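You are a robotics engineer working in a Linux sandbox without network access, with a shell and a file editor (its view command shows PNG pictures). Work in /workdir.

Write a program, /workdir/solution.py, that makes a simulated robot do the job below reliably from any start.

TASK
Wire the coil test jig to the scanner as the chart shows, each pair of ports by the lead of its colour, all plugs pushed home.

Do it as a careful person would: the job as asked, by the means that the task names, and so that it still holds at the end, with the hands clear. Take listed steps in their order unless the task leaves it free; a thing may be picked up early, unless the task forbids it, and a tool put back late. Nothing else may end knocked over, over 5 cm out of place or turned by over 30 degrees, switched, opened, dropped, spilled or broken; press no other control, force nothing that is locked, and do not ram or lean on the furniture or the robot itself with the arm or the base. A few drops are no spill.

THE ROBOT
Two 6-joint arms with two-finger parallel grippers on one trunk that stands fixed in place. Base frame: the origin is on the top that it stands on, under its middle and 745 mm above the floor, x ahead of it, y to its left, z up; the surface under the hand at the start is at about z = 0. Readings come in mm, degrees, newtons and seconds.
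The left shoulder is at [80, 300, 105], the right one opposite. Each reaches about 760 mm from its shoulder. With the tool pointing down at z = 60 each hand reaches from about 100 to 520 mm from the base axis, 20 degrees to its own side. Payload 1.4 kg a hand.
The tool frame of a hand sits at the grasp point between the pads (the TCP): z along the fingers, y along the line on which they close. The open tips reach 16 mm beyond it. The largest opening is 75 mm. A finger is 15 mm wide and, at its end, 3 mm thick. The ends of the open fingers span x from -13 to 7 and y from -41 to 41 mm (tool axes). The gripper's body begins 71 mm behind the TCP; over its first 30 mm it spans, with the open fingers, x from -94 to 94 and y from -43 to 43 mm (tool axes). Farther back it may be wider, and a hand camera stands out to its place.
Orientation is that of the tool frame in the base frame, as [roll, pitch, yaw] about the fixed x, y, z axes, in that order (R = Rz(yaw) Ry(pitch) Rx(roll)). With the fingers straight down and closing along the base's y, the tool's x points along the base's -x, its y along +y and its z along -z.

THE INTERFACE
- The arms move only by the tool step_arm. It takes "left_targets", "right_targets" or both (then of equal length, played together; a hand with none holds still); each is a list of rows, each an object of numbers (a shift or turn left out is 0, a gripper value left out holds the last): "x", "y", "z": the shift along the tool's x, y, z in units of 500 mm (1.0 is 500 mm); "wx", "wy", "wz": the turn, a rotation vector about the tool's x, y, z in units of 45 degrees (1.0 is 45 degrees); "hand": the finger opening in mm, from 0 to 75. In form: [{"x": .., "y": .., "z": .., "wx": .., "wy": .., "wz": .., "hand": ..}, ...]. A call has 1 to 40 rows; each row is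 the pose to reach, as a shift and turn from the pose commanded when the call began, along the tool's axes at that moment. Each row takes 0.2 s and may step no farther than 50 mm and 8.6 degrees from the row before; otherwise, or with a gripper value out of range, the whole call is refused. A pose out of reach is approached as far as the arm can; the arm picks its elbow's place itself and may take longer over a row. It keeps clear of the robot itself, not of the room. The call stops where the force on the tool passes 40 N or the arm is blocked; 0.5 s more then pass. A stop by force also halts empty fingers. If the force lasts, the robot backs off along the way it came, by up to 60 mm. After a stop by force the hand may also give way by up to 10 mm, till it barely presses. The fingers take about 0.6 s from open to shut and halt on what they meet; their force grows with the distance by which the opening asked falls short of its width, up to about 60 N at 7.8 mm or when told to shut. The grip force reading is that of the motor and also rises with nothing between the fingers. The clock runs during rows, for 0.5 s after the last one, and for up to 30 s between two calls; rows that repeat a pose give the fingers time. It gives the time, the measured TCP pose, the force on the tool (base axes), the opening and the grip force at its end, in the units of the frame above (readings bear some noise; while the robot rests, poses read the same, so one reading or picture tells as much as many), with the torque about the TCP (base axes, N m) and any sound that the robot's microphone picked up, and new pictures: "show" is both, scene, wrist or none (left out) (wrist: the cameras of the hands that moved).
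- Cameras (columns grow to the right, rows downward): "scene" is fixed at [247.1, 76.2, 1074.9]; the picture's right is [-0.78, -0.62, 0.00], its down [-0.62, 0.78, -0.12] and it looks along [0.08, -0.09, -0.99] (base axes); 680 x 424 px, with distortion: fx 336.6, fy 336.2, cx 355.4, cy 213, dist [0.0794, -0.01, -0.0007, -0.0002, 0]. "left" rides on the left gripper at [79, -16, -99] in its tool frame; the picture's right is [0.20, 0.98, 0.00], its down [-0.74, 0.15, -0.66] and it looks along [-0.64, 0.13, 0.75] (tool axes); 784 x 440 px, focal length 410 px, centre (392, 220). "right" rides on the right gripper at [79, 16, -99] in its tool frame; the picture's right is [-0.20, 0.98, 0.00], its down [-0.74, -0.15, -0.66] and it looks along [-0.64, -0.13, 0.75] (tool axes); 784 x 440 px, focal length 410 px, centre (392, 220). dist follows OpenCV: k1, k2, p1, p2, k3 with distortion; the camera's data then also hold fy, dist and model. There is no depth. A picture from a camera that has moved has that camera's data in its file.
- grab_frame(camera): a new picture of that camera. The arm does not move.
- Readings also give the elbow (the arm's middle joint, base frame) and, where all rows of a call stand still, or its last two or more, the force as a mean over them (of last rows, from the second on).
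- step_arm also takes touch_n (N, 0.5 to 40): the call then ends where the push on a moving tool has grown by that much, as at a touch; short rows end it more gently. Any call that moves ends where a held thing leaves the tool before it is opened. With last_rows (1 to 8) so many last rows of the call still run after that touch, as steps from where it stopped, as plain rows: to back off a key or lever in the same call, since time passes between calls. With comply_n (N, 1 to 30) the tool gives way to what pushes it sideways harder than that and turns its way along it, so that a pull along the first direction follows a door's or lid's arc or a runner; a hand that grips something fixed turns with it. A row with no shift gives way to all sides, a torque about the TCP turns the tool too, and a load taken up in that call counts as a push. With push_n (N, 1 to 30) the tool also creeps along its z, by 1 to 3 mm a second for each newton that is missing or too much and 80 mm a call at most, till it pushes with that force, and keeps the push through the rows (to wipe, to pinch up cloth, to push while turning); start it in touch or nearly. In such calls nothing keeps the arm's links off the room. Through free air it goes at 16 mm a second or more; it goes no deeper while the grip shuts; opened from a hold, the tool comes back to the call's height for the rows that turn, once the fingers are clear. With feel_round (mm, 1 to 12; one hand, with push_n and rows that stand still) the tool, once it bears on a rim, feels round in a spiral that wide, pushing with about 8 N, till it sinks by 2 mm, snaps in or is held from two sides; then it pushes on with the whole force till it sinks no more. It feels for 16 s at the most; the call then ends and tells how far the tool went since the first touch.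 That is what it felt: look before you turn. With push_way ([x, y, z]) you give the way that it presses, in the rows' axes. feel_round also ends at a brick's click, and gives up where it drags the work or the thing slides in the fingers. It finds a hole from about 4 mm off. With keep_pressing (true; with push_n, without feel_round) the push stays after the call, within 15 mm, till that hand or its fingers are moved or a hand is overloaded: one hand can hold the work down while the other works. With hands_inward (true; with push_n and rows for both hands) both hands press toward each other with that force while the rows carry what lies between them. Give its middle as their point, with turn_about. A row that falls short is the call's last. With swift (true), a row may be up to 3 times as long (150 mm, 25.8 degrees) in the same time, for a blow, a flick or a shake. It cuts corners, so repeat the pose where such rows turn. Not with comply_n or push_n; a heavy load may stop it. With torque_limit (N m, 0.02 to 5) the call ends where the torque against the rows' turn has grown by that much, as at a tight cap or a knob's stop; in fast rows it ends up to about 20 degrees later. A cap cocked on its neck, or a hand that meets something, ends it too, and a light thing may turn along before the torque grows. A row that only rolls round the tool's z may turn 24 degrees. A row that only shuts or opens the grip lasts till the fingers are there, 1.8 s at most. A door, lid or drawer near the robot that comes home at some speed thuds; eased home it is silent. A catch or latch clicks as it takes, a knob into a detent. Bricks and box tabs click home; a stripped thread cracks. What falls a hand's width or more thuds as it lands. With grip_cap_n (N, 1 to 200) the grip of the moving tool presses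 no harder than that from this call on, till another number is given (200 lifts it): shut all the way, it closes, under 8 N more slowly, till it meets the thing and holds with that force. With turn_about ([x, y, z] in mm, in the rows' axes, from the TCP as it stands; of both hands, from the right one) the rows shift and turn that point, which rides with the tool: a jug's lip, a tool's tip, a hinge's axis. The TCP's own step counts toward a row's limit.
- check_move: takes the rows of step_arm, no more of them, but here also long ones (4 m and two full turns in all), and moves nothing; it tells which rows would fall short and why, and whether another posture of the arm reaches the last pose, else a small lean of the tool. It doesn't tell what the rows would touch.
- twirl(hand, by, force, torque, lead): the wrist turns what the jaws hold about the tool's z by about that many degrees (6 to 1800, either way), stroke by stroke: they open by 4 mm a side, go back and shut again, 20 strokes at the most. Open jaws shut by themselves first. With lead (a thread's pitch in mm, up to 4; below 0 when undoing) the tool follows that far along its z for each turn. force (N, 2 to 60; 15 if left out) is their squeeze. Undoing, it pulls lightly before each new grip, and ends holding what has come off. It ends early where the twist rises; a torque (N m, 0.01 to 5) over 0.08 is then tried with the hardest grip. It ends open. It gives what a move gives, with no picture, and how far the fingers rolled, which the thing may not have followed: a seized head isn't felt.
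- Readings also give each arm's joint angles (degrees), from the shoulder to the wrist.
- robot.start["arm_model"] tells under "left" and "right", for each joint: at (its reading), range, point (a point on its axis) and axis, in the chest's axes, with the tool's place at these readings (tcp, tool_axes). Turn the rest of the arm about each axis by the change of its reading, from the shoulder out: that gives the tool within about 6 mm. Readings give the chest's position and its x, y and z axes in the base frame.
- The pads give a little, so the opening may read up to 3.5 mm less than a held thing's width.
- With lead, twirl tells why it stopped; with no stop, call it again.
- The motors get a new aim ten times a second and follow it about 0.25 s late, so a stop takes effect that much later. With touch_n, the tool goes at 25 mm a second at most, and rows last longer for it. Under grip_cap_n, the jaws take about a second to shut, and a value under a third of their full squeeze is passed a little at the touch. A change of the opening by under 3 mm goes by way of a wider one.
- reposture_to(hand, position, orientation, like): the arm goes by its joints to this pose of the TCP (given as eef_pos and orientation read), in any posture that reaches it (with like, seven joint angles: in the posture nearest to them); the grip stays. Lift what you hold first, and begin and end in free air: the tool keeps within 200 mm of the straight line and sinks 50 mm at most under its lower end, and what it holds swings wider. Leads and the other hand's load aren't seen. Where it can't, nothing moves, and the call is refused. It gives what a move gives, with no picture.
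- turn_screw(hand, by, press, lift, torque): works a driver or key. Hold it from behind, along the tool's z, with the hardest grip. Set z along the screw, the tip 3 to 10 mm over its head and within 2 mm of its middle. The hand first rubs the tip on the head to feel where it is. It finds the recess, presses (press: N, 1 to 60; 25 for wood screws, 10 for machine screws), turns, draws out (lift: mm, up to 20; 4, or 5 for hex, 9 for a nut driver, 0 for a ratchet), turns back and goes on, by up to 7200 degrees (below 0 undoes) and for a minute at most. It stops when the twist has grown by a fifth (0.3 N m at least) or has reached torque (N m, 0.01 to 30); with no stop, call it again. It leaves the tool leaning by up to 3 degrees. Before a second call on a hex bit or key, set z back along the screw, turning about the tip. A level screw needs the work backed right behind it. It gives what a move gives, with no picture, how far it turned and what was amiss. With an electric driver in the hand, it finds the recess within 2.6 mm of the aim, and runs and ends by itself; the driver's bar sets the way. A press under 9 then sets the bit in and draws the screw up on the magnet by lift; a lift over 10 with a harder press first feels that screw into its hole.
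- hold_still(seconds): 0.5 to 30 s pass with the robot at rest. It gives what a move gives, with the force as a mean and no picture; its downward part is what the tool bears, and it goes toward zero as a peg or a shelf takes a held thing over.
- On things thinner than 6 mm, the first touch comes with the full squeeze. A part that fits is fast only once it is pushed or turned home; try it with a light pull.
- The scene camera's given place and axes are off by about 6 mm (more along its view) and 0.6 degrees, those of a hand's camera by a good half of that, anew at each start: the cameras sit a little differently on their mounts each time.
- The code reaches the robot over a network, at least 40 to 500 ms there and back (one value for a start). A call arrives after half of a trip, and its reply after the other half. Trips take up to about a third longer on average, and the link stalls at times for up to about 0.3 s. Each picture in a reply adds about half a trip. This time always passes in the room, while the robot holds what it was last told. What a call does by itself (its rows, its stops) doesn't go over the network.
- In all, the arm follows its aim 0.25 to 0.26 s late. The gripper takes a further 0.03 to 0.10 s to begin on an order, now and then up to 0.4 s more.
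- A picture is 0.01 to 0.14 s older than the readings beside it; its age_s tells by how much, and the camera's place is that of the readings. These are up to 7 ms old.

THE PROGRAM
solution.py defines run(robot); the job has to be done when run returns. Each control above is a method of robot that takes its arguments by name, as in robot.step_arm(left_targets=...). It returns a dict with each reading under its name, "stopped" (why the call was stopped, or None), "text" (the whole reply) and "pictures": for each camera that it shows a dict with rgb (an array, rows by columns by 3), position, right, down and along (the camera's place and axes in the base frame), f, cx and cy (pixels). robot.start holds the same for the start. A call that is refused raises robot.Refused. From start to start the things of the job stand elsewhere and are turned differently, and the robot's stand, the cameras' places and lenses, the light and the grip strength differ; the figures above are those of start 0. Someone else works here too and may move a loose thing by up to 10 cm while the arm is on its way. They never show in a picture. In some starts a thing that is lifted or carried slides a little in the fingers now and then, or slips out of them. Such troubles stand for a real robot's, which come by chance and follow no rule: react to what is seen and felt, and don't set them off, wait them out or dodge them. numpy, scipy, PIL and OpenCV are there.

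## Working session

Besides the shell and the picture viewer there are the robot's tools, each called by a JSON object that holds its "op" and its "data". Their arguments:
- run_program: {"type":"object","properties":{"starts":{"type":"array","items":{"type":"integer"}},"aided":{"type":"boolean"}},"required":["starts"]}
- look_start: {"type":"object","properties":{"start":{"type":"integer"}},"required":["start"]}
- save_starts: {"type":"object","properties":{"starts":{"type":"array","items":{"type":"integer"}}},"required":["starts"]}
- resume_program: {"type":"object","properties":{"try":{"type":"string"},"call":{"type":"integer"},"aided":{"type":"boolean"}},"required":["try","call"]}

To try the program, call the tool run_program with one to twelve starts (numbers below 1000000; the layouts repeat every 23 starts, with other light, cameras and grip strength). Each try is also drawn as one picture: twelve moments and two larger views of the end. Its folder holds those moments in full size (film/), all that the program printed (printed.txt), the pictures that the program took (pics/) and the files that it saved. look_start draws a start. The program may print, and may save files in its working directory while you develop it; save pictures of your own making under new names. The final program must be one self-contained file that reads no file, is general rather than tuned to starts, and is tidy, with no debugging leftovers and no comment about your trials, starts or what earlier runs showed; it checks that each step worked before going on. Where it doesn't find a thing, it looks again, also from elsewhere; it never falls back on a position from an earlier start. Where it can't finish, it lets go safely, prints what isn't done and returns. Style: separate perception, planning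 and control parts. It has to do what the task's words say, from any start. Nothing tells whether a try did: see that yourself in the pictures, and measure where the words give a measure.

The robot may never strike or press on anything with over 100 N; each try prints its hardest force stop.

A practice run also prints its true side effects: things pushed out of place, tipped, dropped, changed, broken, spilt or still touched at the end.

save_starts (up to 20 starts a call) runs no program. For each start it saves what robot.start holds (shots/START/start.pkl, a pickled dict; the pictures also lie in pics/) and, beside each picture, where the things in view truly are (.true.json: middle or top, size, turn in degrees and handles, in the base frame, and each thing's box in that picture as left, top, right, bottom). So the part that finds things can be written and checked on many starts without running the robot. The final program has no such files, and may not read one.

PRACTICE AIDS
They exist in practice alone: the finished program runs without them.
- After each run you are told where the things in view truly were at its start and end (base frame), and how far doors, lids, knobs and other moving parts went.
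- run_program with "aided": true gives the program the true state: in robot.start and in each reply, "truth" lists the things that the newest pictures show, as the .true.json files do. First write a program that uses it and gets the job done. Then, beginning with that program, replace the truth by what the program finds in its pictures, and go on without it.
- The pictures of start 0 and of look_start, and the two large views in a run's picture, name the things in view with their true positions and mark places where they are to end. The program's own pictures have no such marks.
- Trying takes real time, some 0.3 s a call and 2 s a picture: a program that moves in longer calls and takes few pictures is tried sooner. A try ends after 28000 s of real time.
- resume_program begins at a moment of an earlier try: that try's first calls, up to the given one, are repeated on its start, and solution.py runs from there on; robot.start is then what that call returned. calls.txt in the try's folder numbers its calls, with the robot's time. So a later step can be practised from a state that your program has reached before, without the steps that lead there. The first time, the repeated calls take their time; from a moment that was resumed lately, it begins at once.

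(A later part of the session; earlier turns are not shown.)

View /workdir/v/a.png

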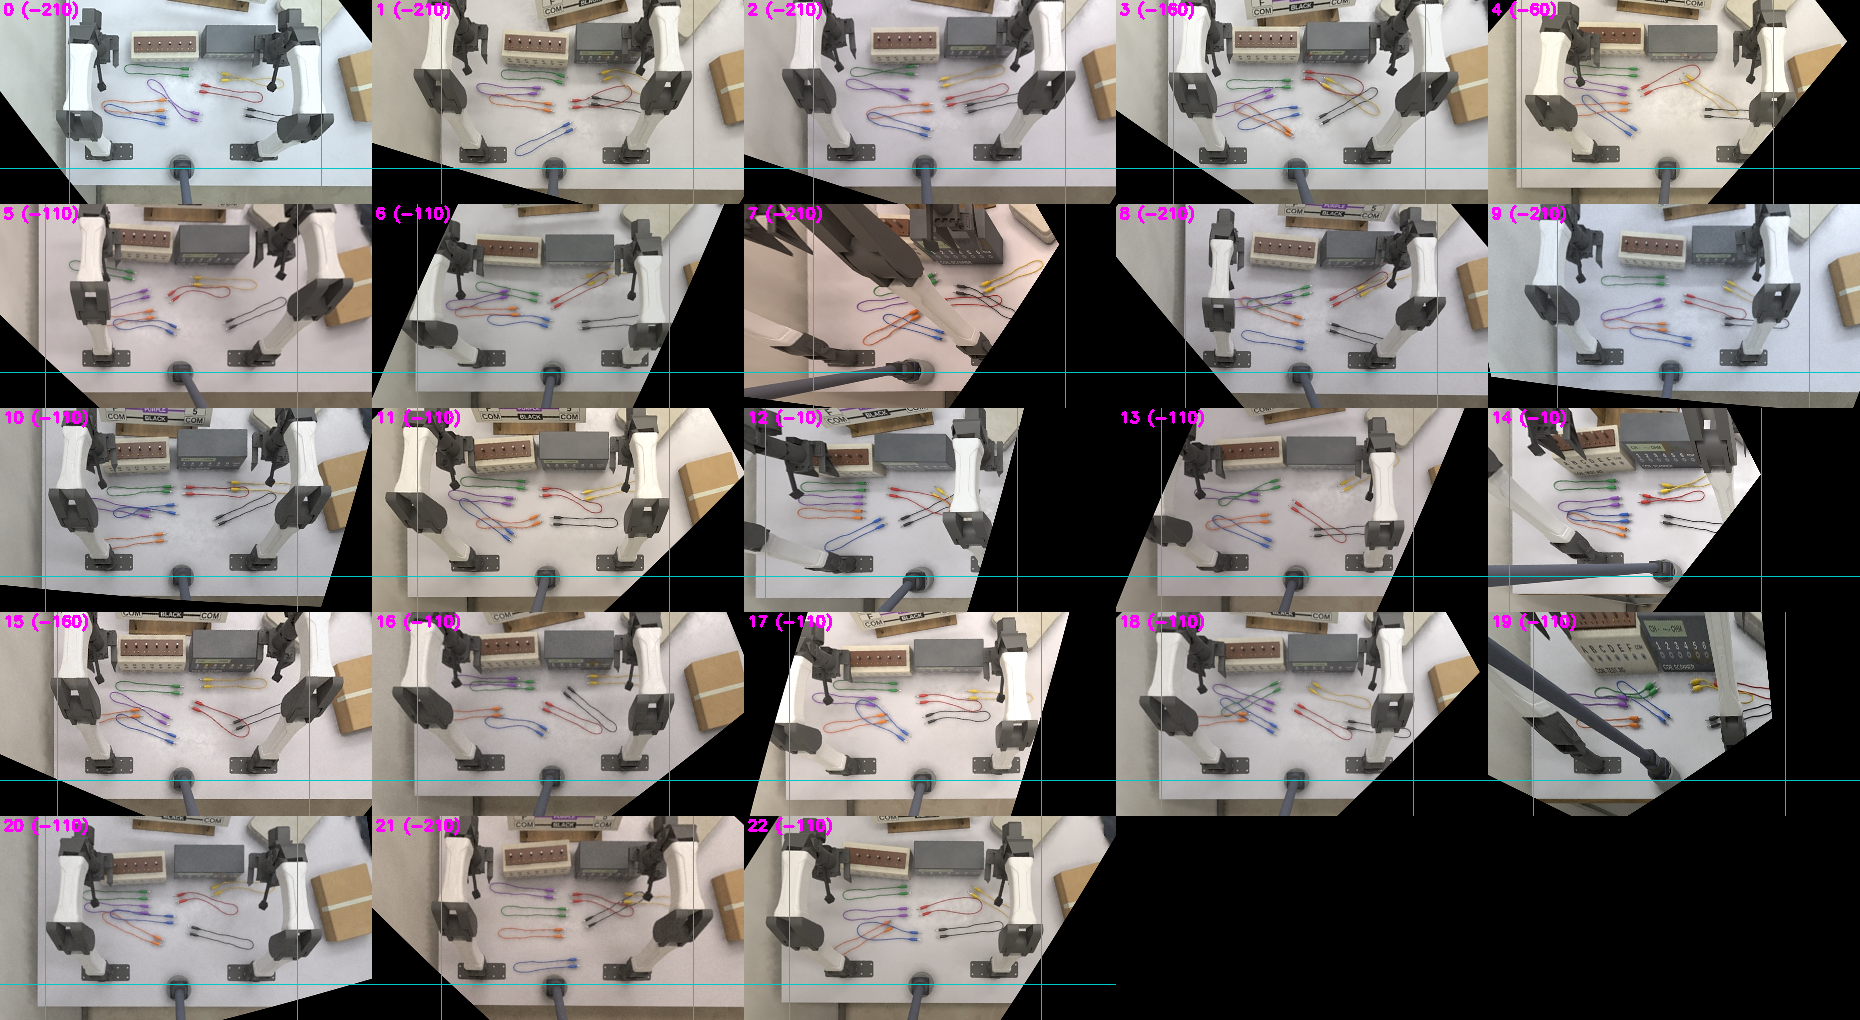

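```bash
cd /workdir; wc -l p/*.py; cat p/a_base.py p/b_*.py
```

```text
   233 p/a_base.py
   334 p/b_panel.py
   186 p/c_plugs.py
    72 p/d_chart.py
   172 p/e_scene.py
   414 p/f_plan.py
   185 p/g_control.py
   488 p/h_skills.py
   220 p/i_job.py
  2304 total
"""Wires the coil test jig to the scanner as the wiring chart shows.

Parts: geometry, perception, planning, control and the job. Lengths are in mm, angles in
degrees and forces in N; places are in the base frame unless a name says otherwise.
"""
import collections
import contextlib
import itertools

import cv2
import numpy as np
from scipy.optimize import linear_sum_assignment
from scipy.spatial.transform import Rotation

cv2.setNumThreads(1)

HANDS = ("left", "right")
SIDE = {"left": 1, "right": -1}

# A plug, along its axis from the middle of the barrel toward the pin.
BARREL_RADIUS, BARREL_HALF = 6.2, 14.5
CONE_END, PIN_END = -24.5, 31.5
CABLE_RADIUS, CABLE_LENGTH = 2.0, 480.0

# A front panel. Its frame lies in the middle port, with x into the box and z up.
PORT_HEIGHT, PORT_PITCH, PORT_COUNT = 42.0, 34.0, 7
PORTS = np.array([[0.0, PORT_PITCH * (3 - k), 0.0] for k in range(PORT_COUNT)])
LABEL_RISE = 19.5
BOX_HALF_WIDTH, BOX_DEPTH = 130.0, 105.0
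BOX_HEIGHT = {"jig": 88.0, "scanner": 115.0}

# The gripper, in its tool frame. The toe is the corner of the fingertip that the camera sees.
TOE = np.array([7.0, 0.0, 15.0])
FINGER_SECTIONS = [(15, -4, 3), (-3, -19, 7), (-22, -38, 13), (-36, -56, 19), (-45, -75, 24), (-49, -94, 26), (-71, -94, 26)]
"""Sections of a finger: z, the x of its front edge and its thickness. The rear edge is straight."""


class Trouble(Exception):
    """A step did not work; the job may try it again in another way."""


class FellShort(Trouble):
    """An arm did not get to where it was sent."""


class Bumped(Trouble):
    """A move was stopped by the force on the tool."""


class NotThere(Trouble):
    """A closer look shows no plug where one was seen."""


class NotCaught(Trouble):
    """The plug at the lower end of a hanging lead could not be taken."""


# ---------------------------------------------------------------------------------------------
# Geometry
# ---------------------------------------------------------------------------------------------

UP = np.array([0.0, 0.0, 1.0])


def unit(vector):
    return np.asarray(vector, float) / np.linalg.norm(vector)


def turn(vector):
    return Rotation.from_rotvec(vector, degrees=True).as_matrix()


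def turn_vector(matrix):
    return Rotation.from_matrix(matrix).as_rotvec(degrees=True)


def wrap(angle):
    return (angle + 180) % 360 - 180


def heading_of(direction):
    return np.degrees(np.arctan2(direction[1], direction[0]))


def gap_to_line(points, start, end):
    """How far points on the table are from straight lines between two places; all three broadcast."""
    line, offsets = end[..., :2] - start[..., :2], points[..., :2] - start[..., :2]
    shares = np.sum(offsets * line, axis=-1, keepdims=True) / (np.sum(line ** 2, axis=-1, keepdims=True) + 1e-9)
    return np.linalg.norm(offsets - np.clip(shares, 0, 1) * line, axis=-1)


def tool_axes(heading, tilt, roll=0.0):
    """Fingers tilted forward from straight down, facing a heading and rolled about it."""
    return Rotation.from_euler("ZXY", [heading, roll, 180 - tilt], degrees=True).as_matrix()


def robust_fit(misses, spread, start=None, rounds=4, outlier=2.0):
    """Parameters, expected within a spread of zero, that make the misses (in units of their noise) small."""
    spread = np.asarray(spread, float)
    x = np.zeros(len(spread)) if start is None else start / spread
    for _ in range(rounds):
        now = misses(x * spread)
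        J = np.column_stack([(misses((x + nudge) * spread) - now) / 1e-4 for nudge in np.eye(len(x)) * 1e-4])
        weights = np.ones(len(now))
        for _ in range(6):
            step = np.linalg.solve(J.T * weights @ J + np.eye(len(x)), -J.T * weights @ now - x)
            weights = 1 / (1 + ((now + J @ step) / outlier) ** 2)
        x = x + step
    return x * spread


class Pose:
    """A rigid frame: origin p and axes R (columns). Calling it maps points out of the frame."""

    def __init__(self, p=(0, 0, 0), R=None):
        self.p = np.array(p, float)
        self.R = np.eye(3) if R is None else np.array(R, float)

    @staticmethod
    def level(x, y, z, heading):
        return Pose((x, y, z), turn([0, 0, heading]))

    @staticmethod
    def placing(own_point, at, R):
        """The frame with axes R that has one of its own points at a given place."""
        return Pose(np.asarray(at, float) - R @ own_point, R)

    @property
    def heading(self):
        return heading_of(self.R[:, 0])

    def __matmul__(self, other):
        return Pose(self.p + self.R @ other.p, self.R @ other.R)

    def __call__(self, points):
        return np.asarray(points, float) @ self.R.T + self.p

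    def inv(self):
        return Pose(-self.R.T @ self.p, self.R.T)

    def shifted(self, by):
        return Pose(self.p + by, self.R)

    def nudged(self, change):
        """Shifted and turned by six numbers, along and about its own axes."""
        return self @ Pose(change[:3], turn(change[3:]))

    def steps_to(self, other, length, angle):
        """Evenly spaced poses up to the other one, at most so far apart."""
        shift, swing = other.p - self.p, turn_vector(self.R.T @ other.R)
        count = int(np.ceil(max(np.linalg.norm(shift) / length, np.linalg.norm(swing) / angle, 1e-6)))
        shares = np.arange(1, count + 1) / count
        return [Pose(self.p + s * shift, self.R @ R) for s, R in zip(shares, turn(np.outer(shares, swing)))]


class Chain:
    """Kinematics of one arm, from the model that the robot reports."""

    def __init__(self, model, chest):
        self.used = [j for j, axis in enumerate(model["axis"]) if np.any(axis)]
        self.at, self.limits, points, axes = (np.array(model[key], float)[self.used] for key in ("at", "range", "point", "axis"))
        self.axes = axes / np.linalg.norm(axes, axis=1, keepdims=True)
        self.points = points + chest
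        self.tool = Pose(np.add(model["tcp"], chest), Rotation.from_matrix(np.transpose(model["tool_axes"])).as_matrix())

    def frames(self, q):
        """The tool's pose, each joint's axis and a point on each axis."""
        R, p = np.eye(3), np.zeros(3)
        axes, points = np.empty((6, 3)), np.empty((6, 3))
        for j, swing in enumerate(turn(self.axes * (q - self.at)[:, None])):
            axes[j], points[j] = R @ self.axes[j], R @ self.points[j] + p
            R = R @ swing
            p = points[j] - R @ self.points[j]
        return Pose(p, R) @ self.tool, axes, points

    def forward(self, q):
        return self.frames(q)[0]

    def jacobian(self, q, own_point=(0, 0, 0)):
        """Shift of a point of the tool, and the tool's turn, for each degree of each joint."""
        tool, axes, points = self.frames(q)
        return np.vstack([np.radians(np.cross(axes, tool(own_point) - points)).T, axes.T])

    def inverse(self, pose, seed):
        """Joint angles for a pose, or None where there are none near the seed."""
        q = np.array(seed, float)
        for _ in range(25):
            now, axes, points = self.frames(q)
            miss = np.r_[pose.p - now.p, 3 * turn_vector(pose.R @ now.R.T)]
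            if np.abs(miss).max() < 0.01:
                return q
            J = np.vstack([np.radians(np.cross(axes, now.p - points)).T, 3 * axes.T])
            step = np.linalg.solve(J.T @ J + 1e-3 * np.eye(6), J.T @ miss)
            q += step / max(1.0, np.abs(step).max() / 30)
        return None

    def margin(self, q):
        """How far the joints are from their limits."""
        return -np.inf if q is None else min((q - self.limits[:, 0]).min(), (self.limits[:, 1] - q).min())


class ArmModel:
    """Where hand and camera truly are: the chain with calibrated joint offsets, joint gains and camera mount."""

    SPREAD = np.repeat([2.2, 0.02, 2.2, 0.25], [6, 6, 3, 3])
    MID_POSTURE = np.array([0, 10, 95, 50, 90, 0])

    def __init__(self, chain, mount):
        self.chain, self.given_mount = chain, mount
        self.set_errors(np.zeros(len(self.SPREAD)))

    def set_errors(self, errors):
        self.errors, self.gains, self.mount = errors, 1 + errors[6:12], self.given_mount.nudged(errors[12:])
        self.offsets = errors[:6] - errors[6:12] * self.MID_POSTURE

    def tool(self, q):
        return self.chain.forward(q * self.gains + self.offsets)

    def joints(self, tool, seed):
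        q = self.chain.inverse(tool, seed * self.gains + self.offsets)
        return None if q is None else (q - self.offsets) / self.gains


def finger_solids(opening):
    """Corners of the convex parts of both fingers in the tool frame, from the tips up."""
    fingers = [finger_corners(opening, side) for side in (1, -1)]
    return [np.vstack(finger[k:k + 2]) for k in range(len(FINGER_SECTIONS) - 1) for finger in fingers]


def finger_corners(opening, side):
    """Corners of one finger in the tool frame, section by section."""
    return np.array([[[x, side * (opening / 2 + y), z] for x in (TOE[0], front) for y in (0, thickness)]
                     for z, front, thickness in FINGER_SECTIONS])
from a_base import *


# ---------------------------------------------------------------------------------------------
# Perception: views
# ---------------------------------------------------------------------------------------------

class View:
    """A hand camera's picture with the state of its arm."""

    def __init__(self, picture, model, q, opening):
        self.rgb, self.model, self.q, self.opening = np.asarray(picture["rgb"]), model, q, opening
        self.K = np.array([[picture["f"], 0, picture["cx"] - 0.5], [0, picture.get("fy", picture["f"]), picture["cy"] - 0.5], [0, 0, 1]])
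        if np.any(picture.get("dist", 0)):
            self.rgb = cv2.undistort(self.rgb, self.K, np.array(picture["dist"], float))
        self.grey = cv2.cvtColor(self.rgb, cv2.COLOR_RGB2GRAY)
        self.place()

    def place(self):
        """Takes over the present calibration."""
        self.tool = self.model.tool(self.q)
        self.camera = self.tool @ self.model.mount
        self.to_camera = self.camera.inv()

    def pixels(self, points):
        seen = self.to_camera(points)
        return seen[..., :2] / np.maximum(seen[..., 2:], 1.0) * self.K[[0, 1], [0, 1]] + self.K[:2, 2]

    def on_level(self, pixels, height):
        """Where the rays through pixels meet a level plane; rays that miss it end far away."""
        rays = np.c_[pixels, np.ones(len(pixels))] @ np.linalg.inv(self.K).T @ self.camera.R.T
        return self.camera.p + rays * ((self.camera.p[2] - height) / np.maximum(-rays[:, 2:], 1e-3))

    def sheet(self, image, corner, across, down, size):
        """The image on a plane whose pixel (u, v) lies at corner + u * across + v * down; 0 where unseen."""
        H = self.K @ np.column_stack([self.to_camera.R @ across, self.to_camera.R @ down, self.to_camera(corner)])
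        flat = cv2.warpPerspective(image, H, size, flags=cv2.INTER_LINEAR | cv2.WARP_INVERSE_MAP)
        flat[H[2, 0] * np.arange(size[0]) + H[2, 1] * np.arange(size[1])[:, None] + H[2, 2] < 1] = 0
        return flat

    def outline(self, solids):
        """Mask of convex solids, each given by its corners."""
        mask = np.zeros(self.grey.shape, np.uint8)
        for corners in solids:
            seen = self.to_camera(corners)
            ahead, behind = seen[seen[:, 2] >= 5], seen[seen[:, 2] < 5]
            if len(ahead):
                cuts = [a + (b - a) * (a[2] - 5) / (a[2] - b[2]) for a in ahead for b in behind]
                hull = cv2.convexHull(self.pixels(self.camera(np.array(list(ahead) + cuts))).astype(np.float32))
                cv2.fillConvexPoly(mask, np.round(hull * 8).astype(np.int32), 1, shift=3)
        return mask

    def unhidden(self, solids=(), margin=3):
        """1 where neither the gripper nor one of some further solids hides the picture, else 0."""
        body = list(itertools.product((-94, 0), (-45, 45), (-70, -90)))
        solids = [*solids, *map(self.tool, [body, *finger_solids(self.opening)])]
        return 1 - cv2.dilate(self.outline(solids), np.ones((2 * margin + 1,) * 2, np.uint8)).astype(np.float32)

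    def behind_fingers(self, points):
        """Which of some points close to the fingers are hidden by them."""
        spots = self.tool.inv()(points)
        x, y, z = (spots[:, None] + np.linspace(0.02, 0.5, 30)[:, None] * (self.model.mount.p - spots)[:, None]).T
        depth, front, thickness = np.transpose(FINGER_SECTIONS[::-1])
        outward = np.abs(y) - max(self.opening / 2, BARREL_RADIUS)
        within = (outward > -0.6) & (outward < np.interp(z, depth, thickness) + 1.5) & (x > np.interp(z, depth, front) - 1)
        return (within & (x < TOE[0] + 1) & (z < TOE[2] + 1)).any(axis=0)


def sample(image, pixels):
    """Interpolated values of an image at an array of pixels; 0 outside."""
    spots = np.asarray(pixels, np.float32).reshape(-1, pixels.shape[-2], 2)
    return cv2.remap(image, spots, None, cv2.INTER_LINEAR).reshape(pixels.shape[:-1] + image.shape[2:])


def summit(scores):
    """Height and place, finer than a pixel, of the top of a score map; no height if it is on the edge."""
    _, height, _, (u, v) = cv2.minMaxLoc(scores)
    if not (0 < u < scores.shape[1] - 1 and 0 < v < scores.shape[0] - 1):
        return 0.0, np.array([u, v], float)
    rows = scores[v, u - 1:u + 2], scores[v - 1:v + 2, u]
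    return height, np.array([u, v]) + [0.5 * (a - c) / min(a - 2 * b + c, -1e-9) for a, b, c in rows]


def local_peaks(scores, floor, spacing, most):
    """The highest local maxima of a map over a floor, as rows of (u, v)."""
    v, u = np.nonzero((scores > floor) & (scores >= cv2.dilate(scores, np.ones((spacing, spacing), np.uint8))))
    return np.c_[u, v][np.argsort(-scores[v, u])[:most]]


# ---------------------------------------------------------------------------------------------
# Perception: the two front panels and the calibration of the arms
# ---------------------------------------------------------------------------------------------

class Face:
    """A view's picture laid flat on the plane of a panel."""

    def __init__(self, view, pose, scale, half_width, half_height):
        self.scale, self.middle = scale, np.array([half_width, half_height]) * scale
        plane = pose([0, half_width, half_height]), -pose.R[:, 1] / scale, -pose.R[:, 2] / scale
        self.lay = lambda image: view.sheet(image, *plane, tuple(int(2 * m + 1) for m in self.middle))
        self.grey, self.seen = self.lay(view.grey.astype(np.float32)), self.lay(view.unhidden())

    def spot(self, points):
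        return self.middle - np.asarray(points)[..., 1:] * self.scale

    def point(self, spots):
        return np.insert((self.middle - spots) / self.scale, 0, 0.0, axis=-1)

    def patch(self, point, half, image=None):
        size = 2 * int(half * self.scale) + 1
        return cv2.getRectSubPix(self.grey if image is None else image, (size, size), tuple(self.spot(point)))

    def shows(self, point, half):
        return self.patch(point, half, self.seen).mean() > 0.93

    def match(self, template, near, reach):
        """How well and where a template fits best within reach of a point."""
        scores = cv2.matchTemplate(self.patch(near, (len(template) // 2) / self.scale + reach), template, cv2.TM_CCOEFF_NORMED)
        height, spot = summit(scores)
        return height, self.point(self.spot(near) + spot - len(scores) // 2)


def ring_template(name, scale):
    """A port as it looks on the light jig or the dark scanner."""
    half = int(10 * scale)
    radius = np.hypot(*np.mgrid[-half:half + 1, -half:half + 1])
    ring, hole = (np.clip(r * scale - radius + 0.5, 0, 1) for r in (7.3, 2.2))
    return cv2.GaussianBlur((-ring - 0.7 * hole if name == "jig" else ring - hole).astype(np.float32), (0, 0), 0.4 * scale)


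def find_port_row(view, name):
    """Pixels of a box's ports from left to right, if the view shows all of them."""
    plane = Pose((view.camera.p[0] + 270, view.camera.p[1], PORT_HEIGHT))
    face = Face(view, plane, 2.0, 430, 90)
    scores = np.zeros_like(face.grey)
    for size in (0.68, 0.82, 1.0, 1.2):
        template = ring_template(name, face.scale * size)
        half = len(template) // 2
        scores = np.maximum(scores, np.pad(cv2.matchTemplate(face.grey, template, cv2.TM_CCOEFF_NORMED), half))
    spots = local_peaks(scores * face.seen, 0.62, 15, 60)
    best, row = 0.0, None
    for first, last in itertools.permutations(spots, 2):
        step = (last - first) / (PORT_COUNT - 1)
        if 0.6 < step[0] / (PORT_PITCH * face.scale) < 1.35 and abs(step[1]) < 0.25 * step[0]:
            misses = np.abs(first + np.outer(range(PORT_COUNT), step) - spots[:, None]) / (step[0] * np.array([0.25, 0.04]))
            misses = misses.max(axis=2)
            found = spots[misses.argmin(axis=0)]
            height = scores[found[:, 1], found[:, 0]].mean()
            if misses.min(axis=0).max() < 1 and height > max(best, 0.75):
                best, row = height, found
    return None if row is None else view.pixels(plane(face.point(row)))


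class Panel:
    """The front of a box: where it stands, and marks (ports and lettering) by which it is found again."""

    MARK_HALF, SCALE = 10, 3.0

    def __init__(self, name, view, row):
        self.name = name
        self.pose = Pose.level(view.camera.p[0] + 270, view.camera.p[1], PORT_HEIGHT, 0)
        self.pose = self.fit(view, PORTS, row, freedom=(300, 300, 15, 3, 3, 20))[0]
        self.marks = self.face = self.first_sighting = None

    def fit(self, view, points, pixels, freedom=(30, 30, 2, 0.5, 0.5, 6), start=None):
        """The pose that brings points of the panel to their pixels, and each point's miss."""
        start = start or self.pose
        level = Pose.level(*start.p[:2], PORT_HEIGHT, start.heading)
        misses = lambda change: view.pixels(level.nudged(change)(points)) - pixels
        change = robust_fit(lambda x: misses(x).ravel() / 0.3, freedom)
        return level.nudged(change), np.linalg.norm(misses(change), axis=1)

    def centre_rings(self, view, pose):
        """The ports that a view shows, and their exact pixels."""
        face = Face(view, pose, self.SCALE, 150, 50)
        template = ring_template(self.name, self.SCALE)
        matches = [face.match(template, port, 4) for port in PORTS]
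        good = [height > 0.8 and face.shows(point, 8) for height, point in matches]
        return PORTS[good], view.pixels(pose([point for _, point in matches]))[good]

    def learn(self, view):
        """Takes the look of the marks from a view; tells whether it showed the whole panel well."""
        ports, pixels = self.centre_rings(view, self.pose)
        if len(ports) < PORT_COUNT:
            return False
        pose = self.fit(view, ports, pixels, freedom=(30, 30, 2, 0.1, 0.1, 6))[0]
        self.first_sighting = view, self, ports, pixels
        self.face = Face(view, pose, self.SCALE, 150, 50)
        title = np.array([[0, y, -27.0] for y in range(110, -30, -17)])
        places = np.vstack([PORTS + [0, 0, LABEL_RISE], PORTS, title])
        patches = [self.face.patch(place, self.MARK_HALF) for place in places]
        lively = 0.3 * np.median([patch.std() for patch in patches[:PORT_COUNT]])
        self.marks = [(place, patch) for place, patch in zip(places, patches)
                      if patch.std() > lively and self.face.shows(place, self.MARK_HALF)]
        return sum(place[2] == LABEL_RISE for place, _ in self.marks) == PORT_COUNT

    def match_marks(self, view, pose, reach):
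        """The marks that are seen near where a pose puts them, and their pixels."""
        face = Face(view, pose, self.SCALE, 150, 50)
        points, seen = [], []
        for place, template in self.marks:
            height, point = face.match(template, place, reach)
            if height > 0.78 and face.shows(point, self.MARK_HALF - 2):
                points.append(place)
                seen.append(point)
        return np.reshape(points, (-1, 3)), view.pixels(pose(np.reshape(seen, (-1, 3))))

    def vote_shift(self, view, pose, reach):
        """The pose, shifted in its plane to where most of the lettering fits."""
        face = Face(view, pose, 1.5, 125 + reach, 65)
        votes = 0
        for place, template in self.marks:
            if place[2] != 0:
                small = cv2.resize(template, (31, 31), interpolation=cv2.INTER_AREA)
                area = cv2.getRectSubPix(face.grey, (31 + 3 * reach, 31 + 60), tuple(face.spot(place)))
                scores = np.clip(cv2.matchTemplate(area, small, cv2.TM_CCOEFF_NORMED) - 0.5, 0, 1) ** 2
                votes = votes + cv2.dilate(scores, np.ones((7, 13), np.uint8))
        spot = summit(cv2.GaussianBlur(votes, (0, 0), 2))[1]
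        return pose @ Pose(np.r_[0, (np.array(votes.shape[::-1]) // 2 - spot) / face.scale])

    def follow(self, view, pose):
        """The panel's pose with the marks and pixels that show it, starting from a close guess; or None."""
        for reach in (7, 2):
            points, pixels = self.match_marks(view, pose, reach)
            if len(points) < 4:
                return None
            pose, misses = self.fit(view, points, pixels, start=pose)
        points, pixels = points[misses < 1.2], pixels[misses < 1.2]
        if len(points) < 5 or np.count_nonzero(points[:, 2]) < 3 or np.ptp(points[:, 1]) < 1.5 * PORT_PITCH:
            return None
        return pose, points, pixels

    def search(self, view, widely):
        """Like follow, from where the panel was; widely, also from other distances and headings."""
        changes = [(0, 0)] + widely * list(itertools.product((0, -25, 25, -50, 50, -75, 75, -100, 100), (0, -15, 15)))[1:]
        best = None
        for depth, heading in changes:
            guess = self.pose.nudged(np.array([depth, 0, 0, 0, 0, heading]))
            found = self.follow(view, self.vote_shift(view, guess, 120 if widely else 16))
            if found and (not best or len(found[1]) > len(best[1])):
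                best = found
            if best and len(best[1]) >= 10:
                break
        return best if best and len(best[1]) >= (7 if widely else 5) else None

    def confirm(self, view):
        """Like follow, for a panel that has not moved; then a little of its lettering will do."""
        points, pixels = self.match_marks(view, self.pose, 5)
        if len(points) < 2:
            return None
        pose, misses = self.fit(view, points, pixels, freedom=(2.5, 4, 2, 0.3, 0.3, 0.7))
        return (pose, points, pixels) if np.count_nonzero(points[misses < 1.2, 2]) >= 2 else None

    def locate(self, view, widely=False):
        """Brings the pose up to date from a view; tells whether the panel was found."""
        found = self.search(view, False) or self.confirm(view) or (widely and self.search(view, True))
        if found:
            self.pose = found[0]
        return bool(found)

    def corners(self, margin=0.0):
        sizes = (0, BOX_DEPTH), (-BOX_HALF_WIDTH, BOX_HALF_WIDTH), (-PORT_HEIGHT, BOX_HEIGHT[self.name] - PORT_HEIGHT)
        return self.pose(list(itertools.product(*[(low - margin, high + margin) for low, high in sizes])))


def find_toes(views):
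    """The fingertips' places in the tool frame and their pixels, from views with the same opening."""
    view = views[0]
    brightest = np.max([each.rgb.max(axis=2) / np.percentile(each.grey, 90) for each in views], axis=0)
    parts = cv2.connectedComponents((brightest < 0.5).astype(np.uint8), connectivity=4)[1]
    toes = []
    for y in (-view.opening / 2 - 1.5, view.opening / 2 + 1.5) if view.opening > 20 else (0.0,):
        toe = TOE + [0, y, 0]
        expected, root = view.pixels(view.tool([toe, toe + [-14, 0.1 * y, -26]]))
        finger = parts[int(root[1]), int(root[0])]
        spots = np.argwhere(parts == finger)[:, ::-1]
        near = spots[np.linalg.norm(spots - expected, axis=1) < 32]
        if finger and len(near) > 30:
            reach = near @ unit(expected - root)
            toes.append((view, toe, near[reach > reach.max() - 2].mean(axis=0)))
    return toes


def adjust(models, panels, sightings, toes):
    """Fits the arm models and the panels' poses to all sightings; gives each one's miss in pixels."""
    views = list({id(item[0]): item[0] for item in sightings + toes}.values())
    split = len(models) * len(ArmModel.SPREAD)
    before = [Pose.level(*panel.pose.p[:2], PORT_HEIGHT, panel.pose.heading) for panel in panels]

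    def misses(x):
        for model, errors in zip(models, np.split(x[:split], len(models))):
            model.set_errors(errors)
        for panel, pose, (dx, dy, heading) in zip(panels, before, x[split:].reshape(-1, 3)):
            panel.pose = pose @ Pose.level(dx, dy, 0, heading)
        for view in views:
            view.place()
        return [view.pixels(panel.pose(points)) - pixels for view, panel, points, pixels in sightings]

    def costs(x):
        marks = [np.r_[miss.mean(axis=0), (miss - miss.mean(axis=0)).ravel() / 0.6] for miss in misses(x)]
        return np.concatenate(marks + [(view.pixels(view.tool(toe)) - pixel) / 0.6 for view, toe, pixel in toes])

    spread = np.r_[np.tile(ArmModel.SPREAD, len(models)), np.tile([100, 100, 20], len(panels))]
    start = np.concatenate([model.errors for model in models] + [np.zeros(3 * len(panels))])
    return np.array([np.linalg.norm(miss, axis=1).mean() for miss in misses(robust_fit(costs, spread, start, 3, 4.0))])


def discover_panels(panels, views):
    """Adds the panels that are not known yet and whose whole row of ports shows in one of the views."""
    for name, view in itertools.product(BOX_HEIGHT, views):
        row = None if name in panels else find_port_row(view, name)
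        if row is not None:
            panel = Panel(name, view, row)
            if panel.learn(view):
                panels[name] = panel


def calibrate(panels, views):
    """Calibrates the arms from views of the panels and the fingertips; tells whether all fits together."""
    models = list({id(view.model): view.model for view in views}.values())
    toes = []
    for model, is_open in itertools.product(models, (True, False)):
        alike = [view for view in views if view.model is model and (view.opening > 20) == is_open]
        toes += find_toes(alike) if len(alike) > 1 else []
    sightings = [panel.first_sighting for panel in panels.values()]
    adjust(models, list(panels.values()), sightings, toes)
    for reach in (50, 16, 16):
        for panel in panels.values():
            panel.learn(panel.first_sighting[0])
        found = [(view, panel, panel.follow(view, panel.vote_shift(view, panel.pose, reach))) for view in views for panel in panels.values()]
        sightings = [(view, panel, *seen[1:]) for view, panel, seen in found if seen and len(seen[1]) >= 7]
        misses = adjust(models, list(panels.values()), sightings, toes)
    counts = [sum(view.model is model for view, *_ in sightings) for model in models]
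    return min(counts) >= 4 and np.percentile(misses, 80) < 5
```

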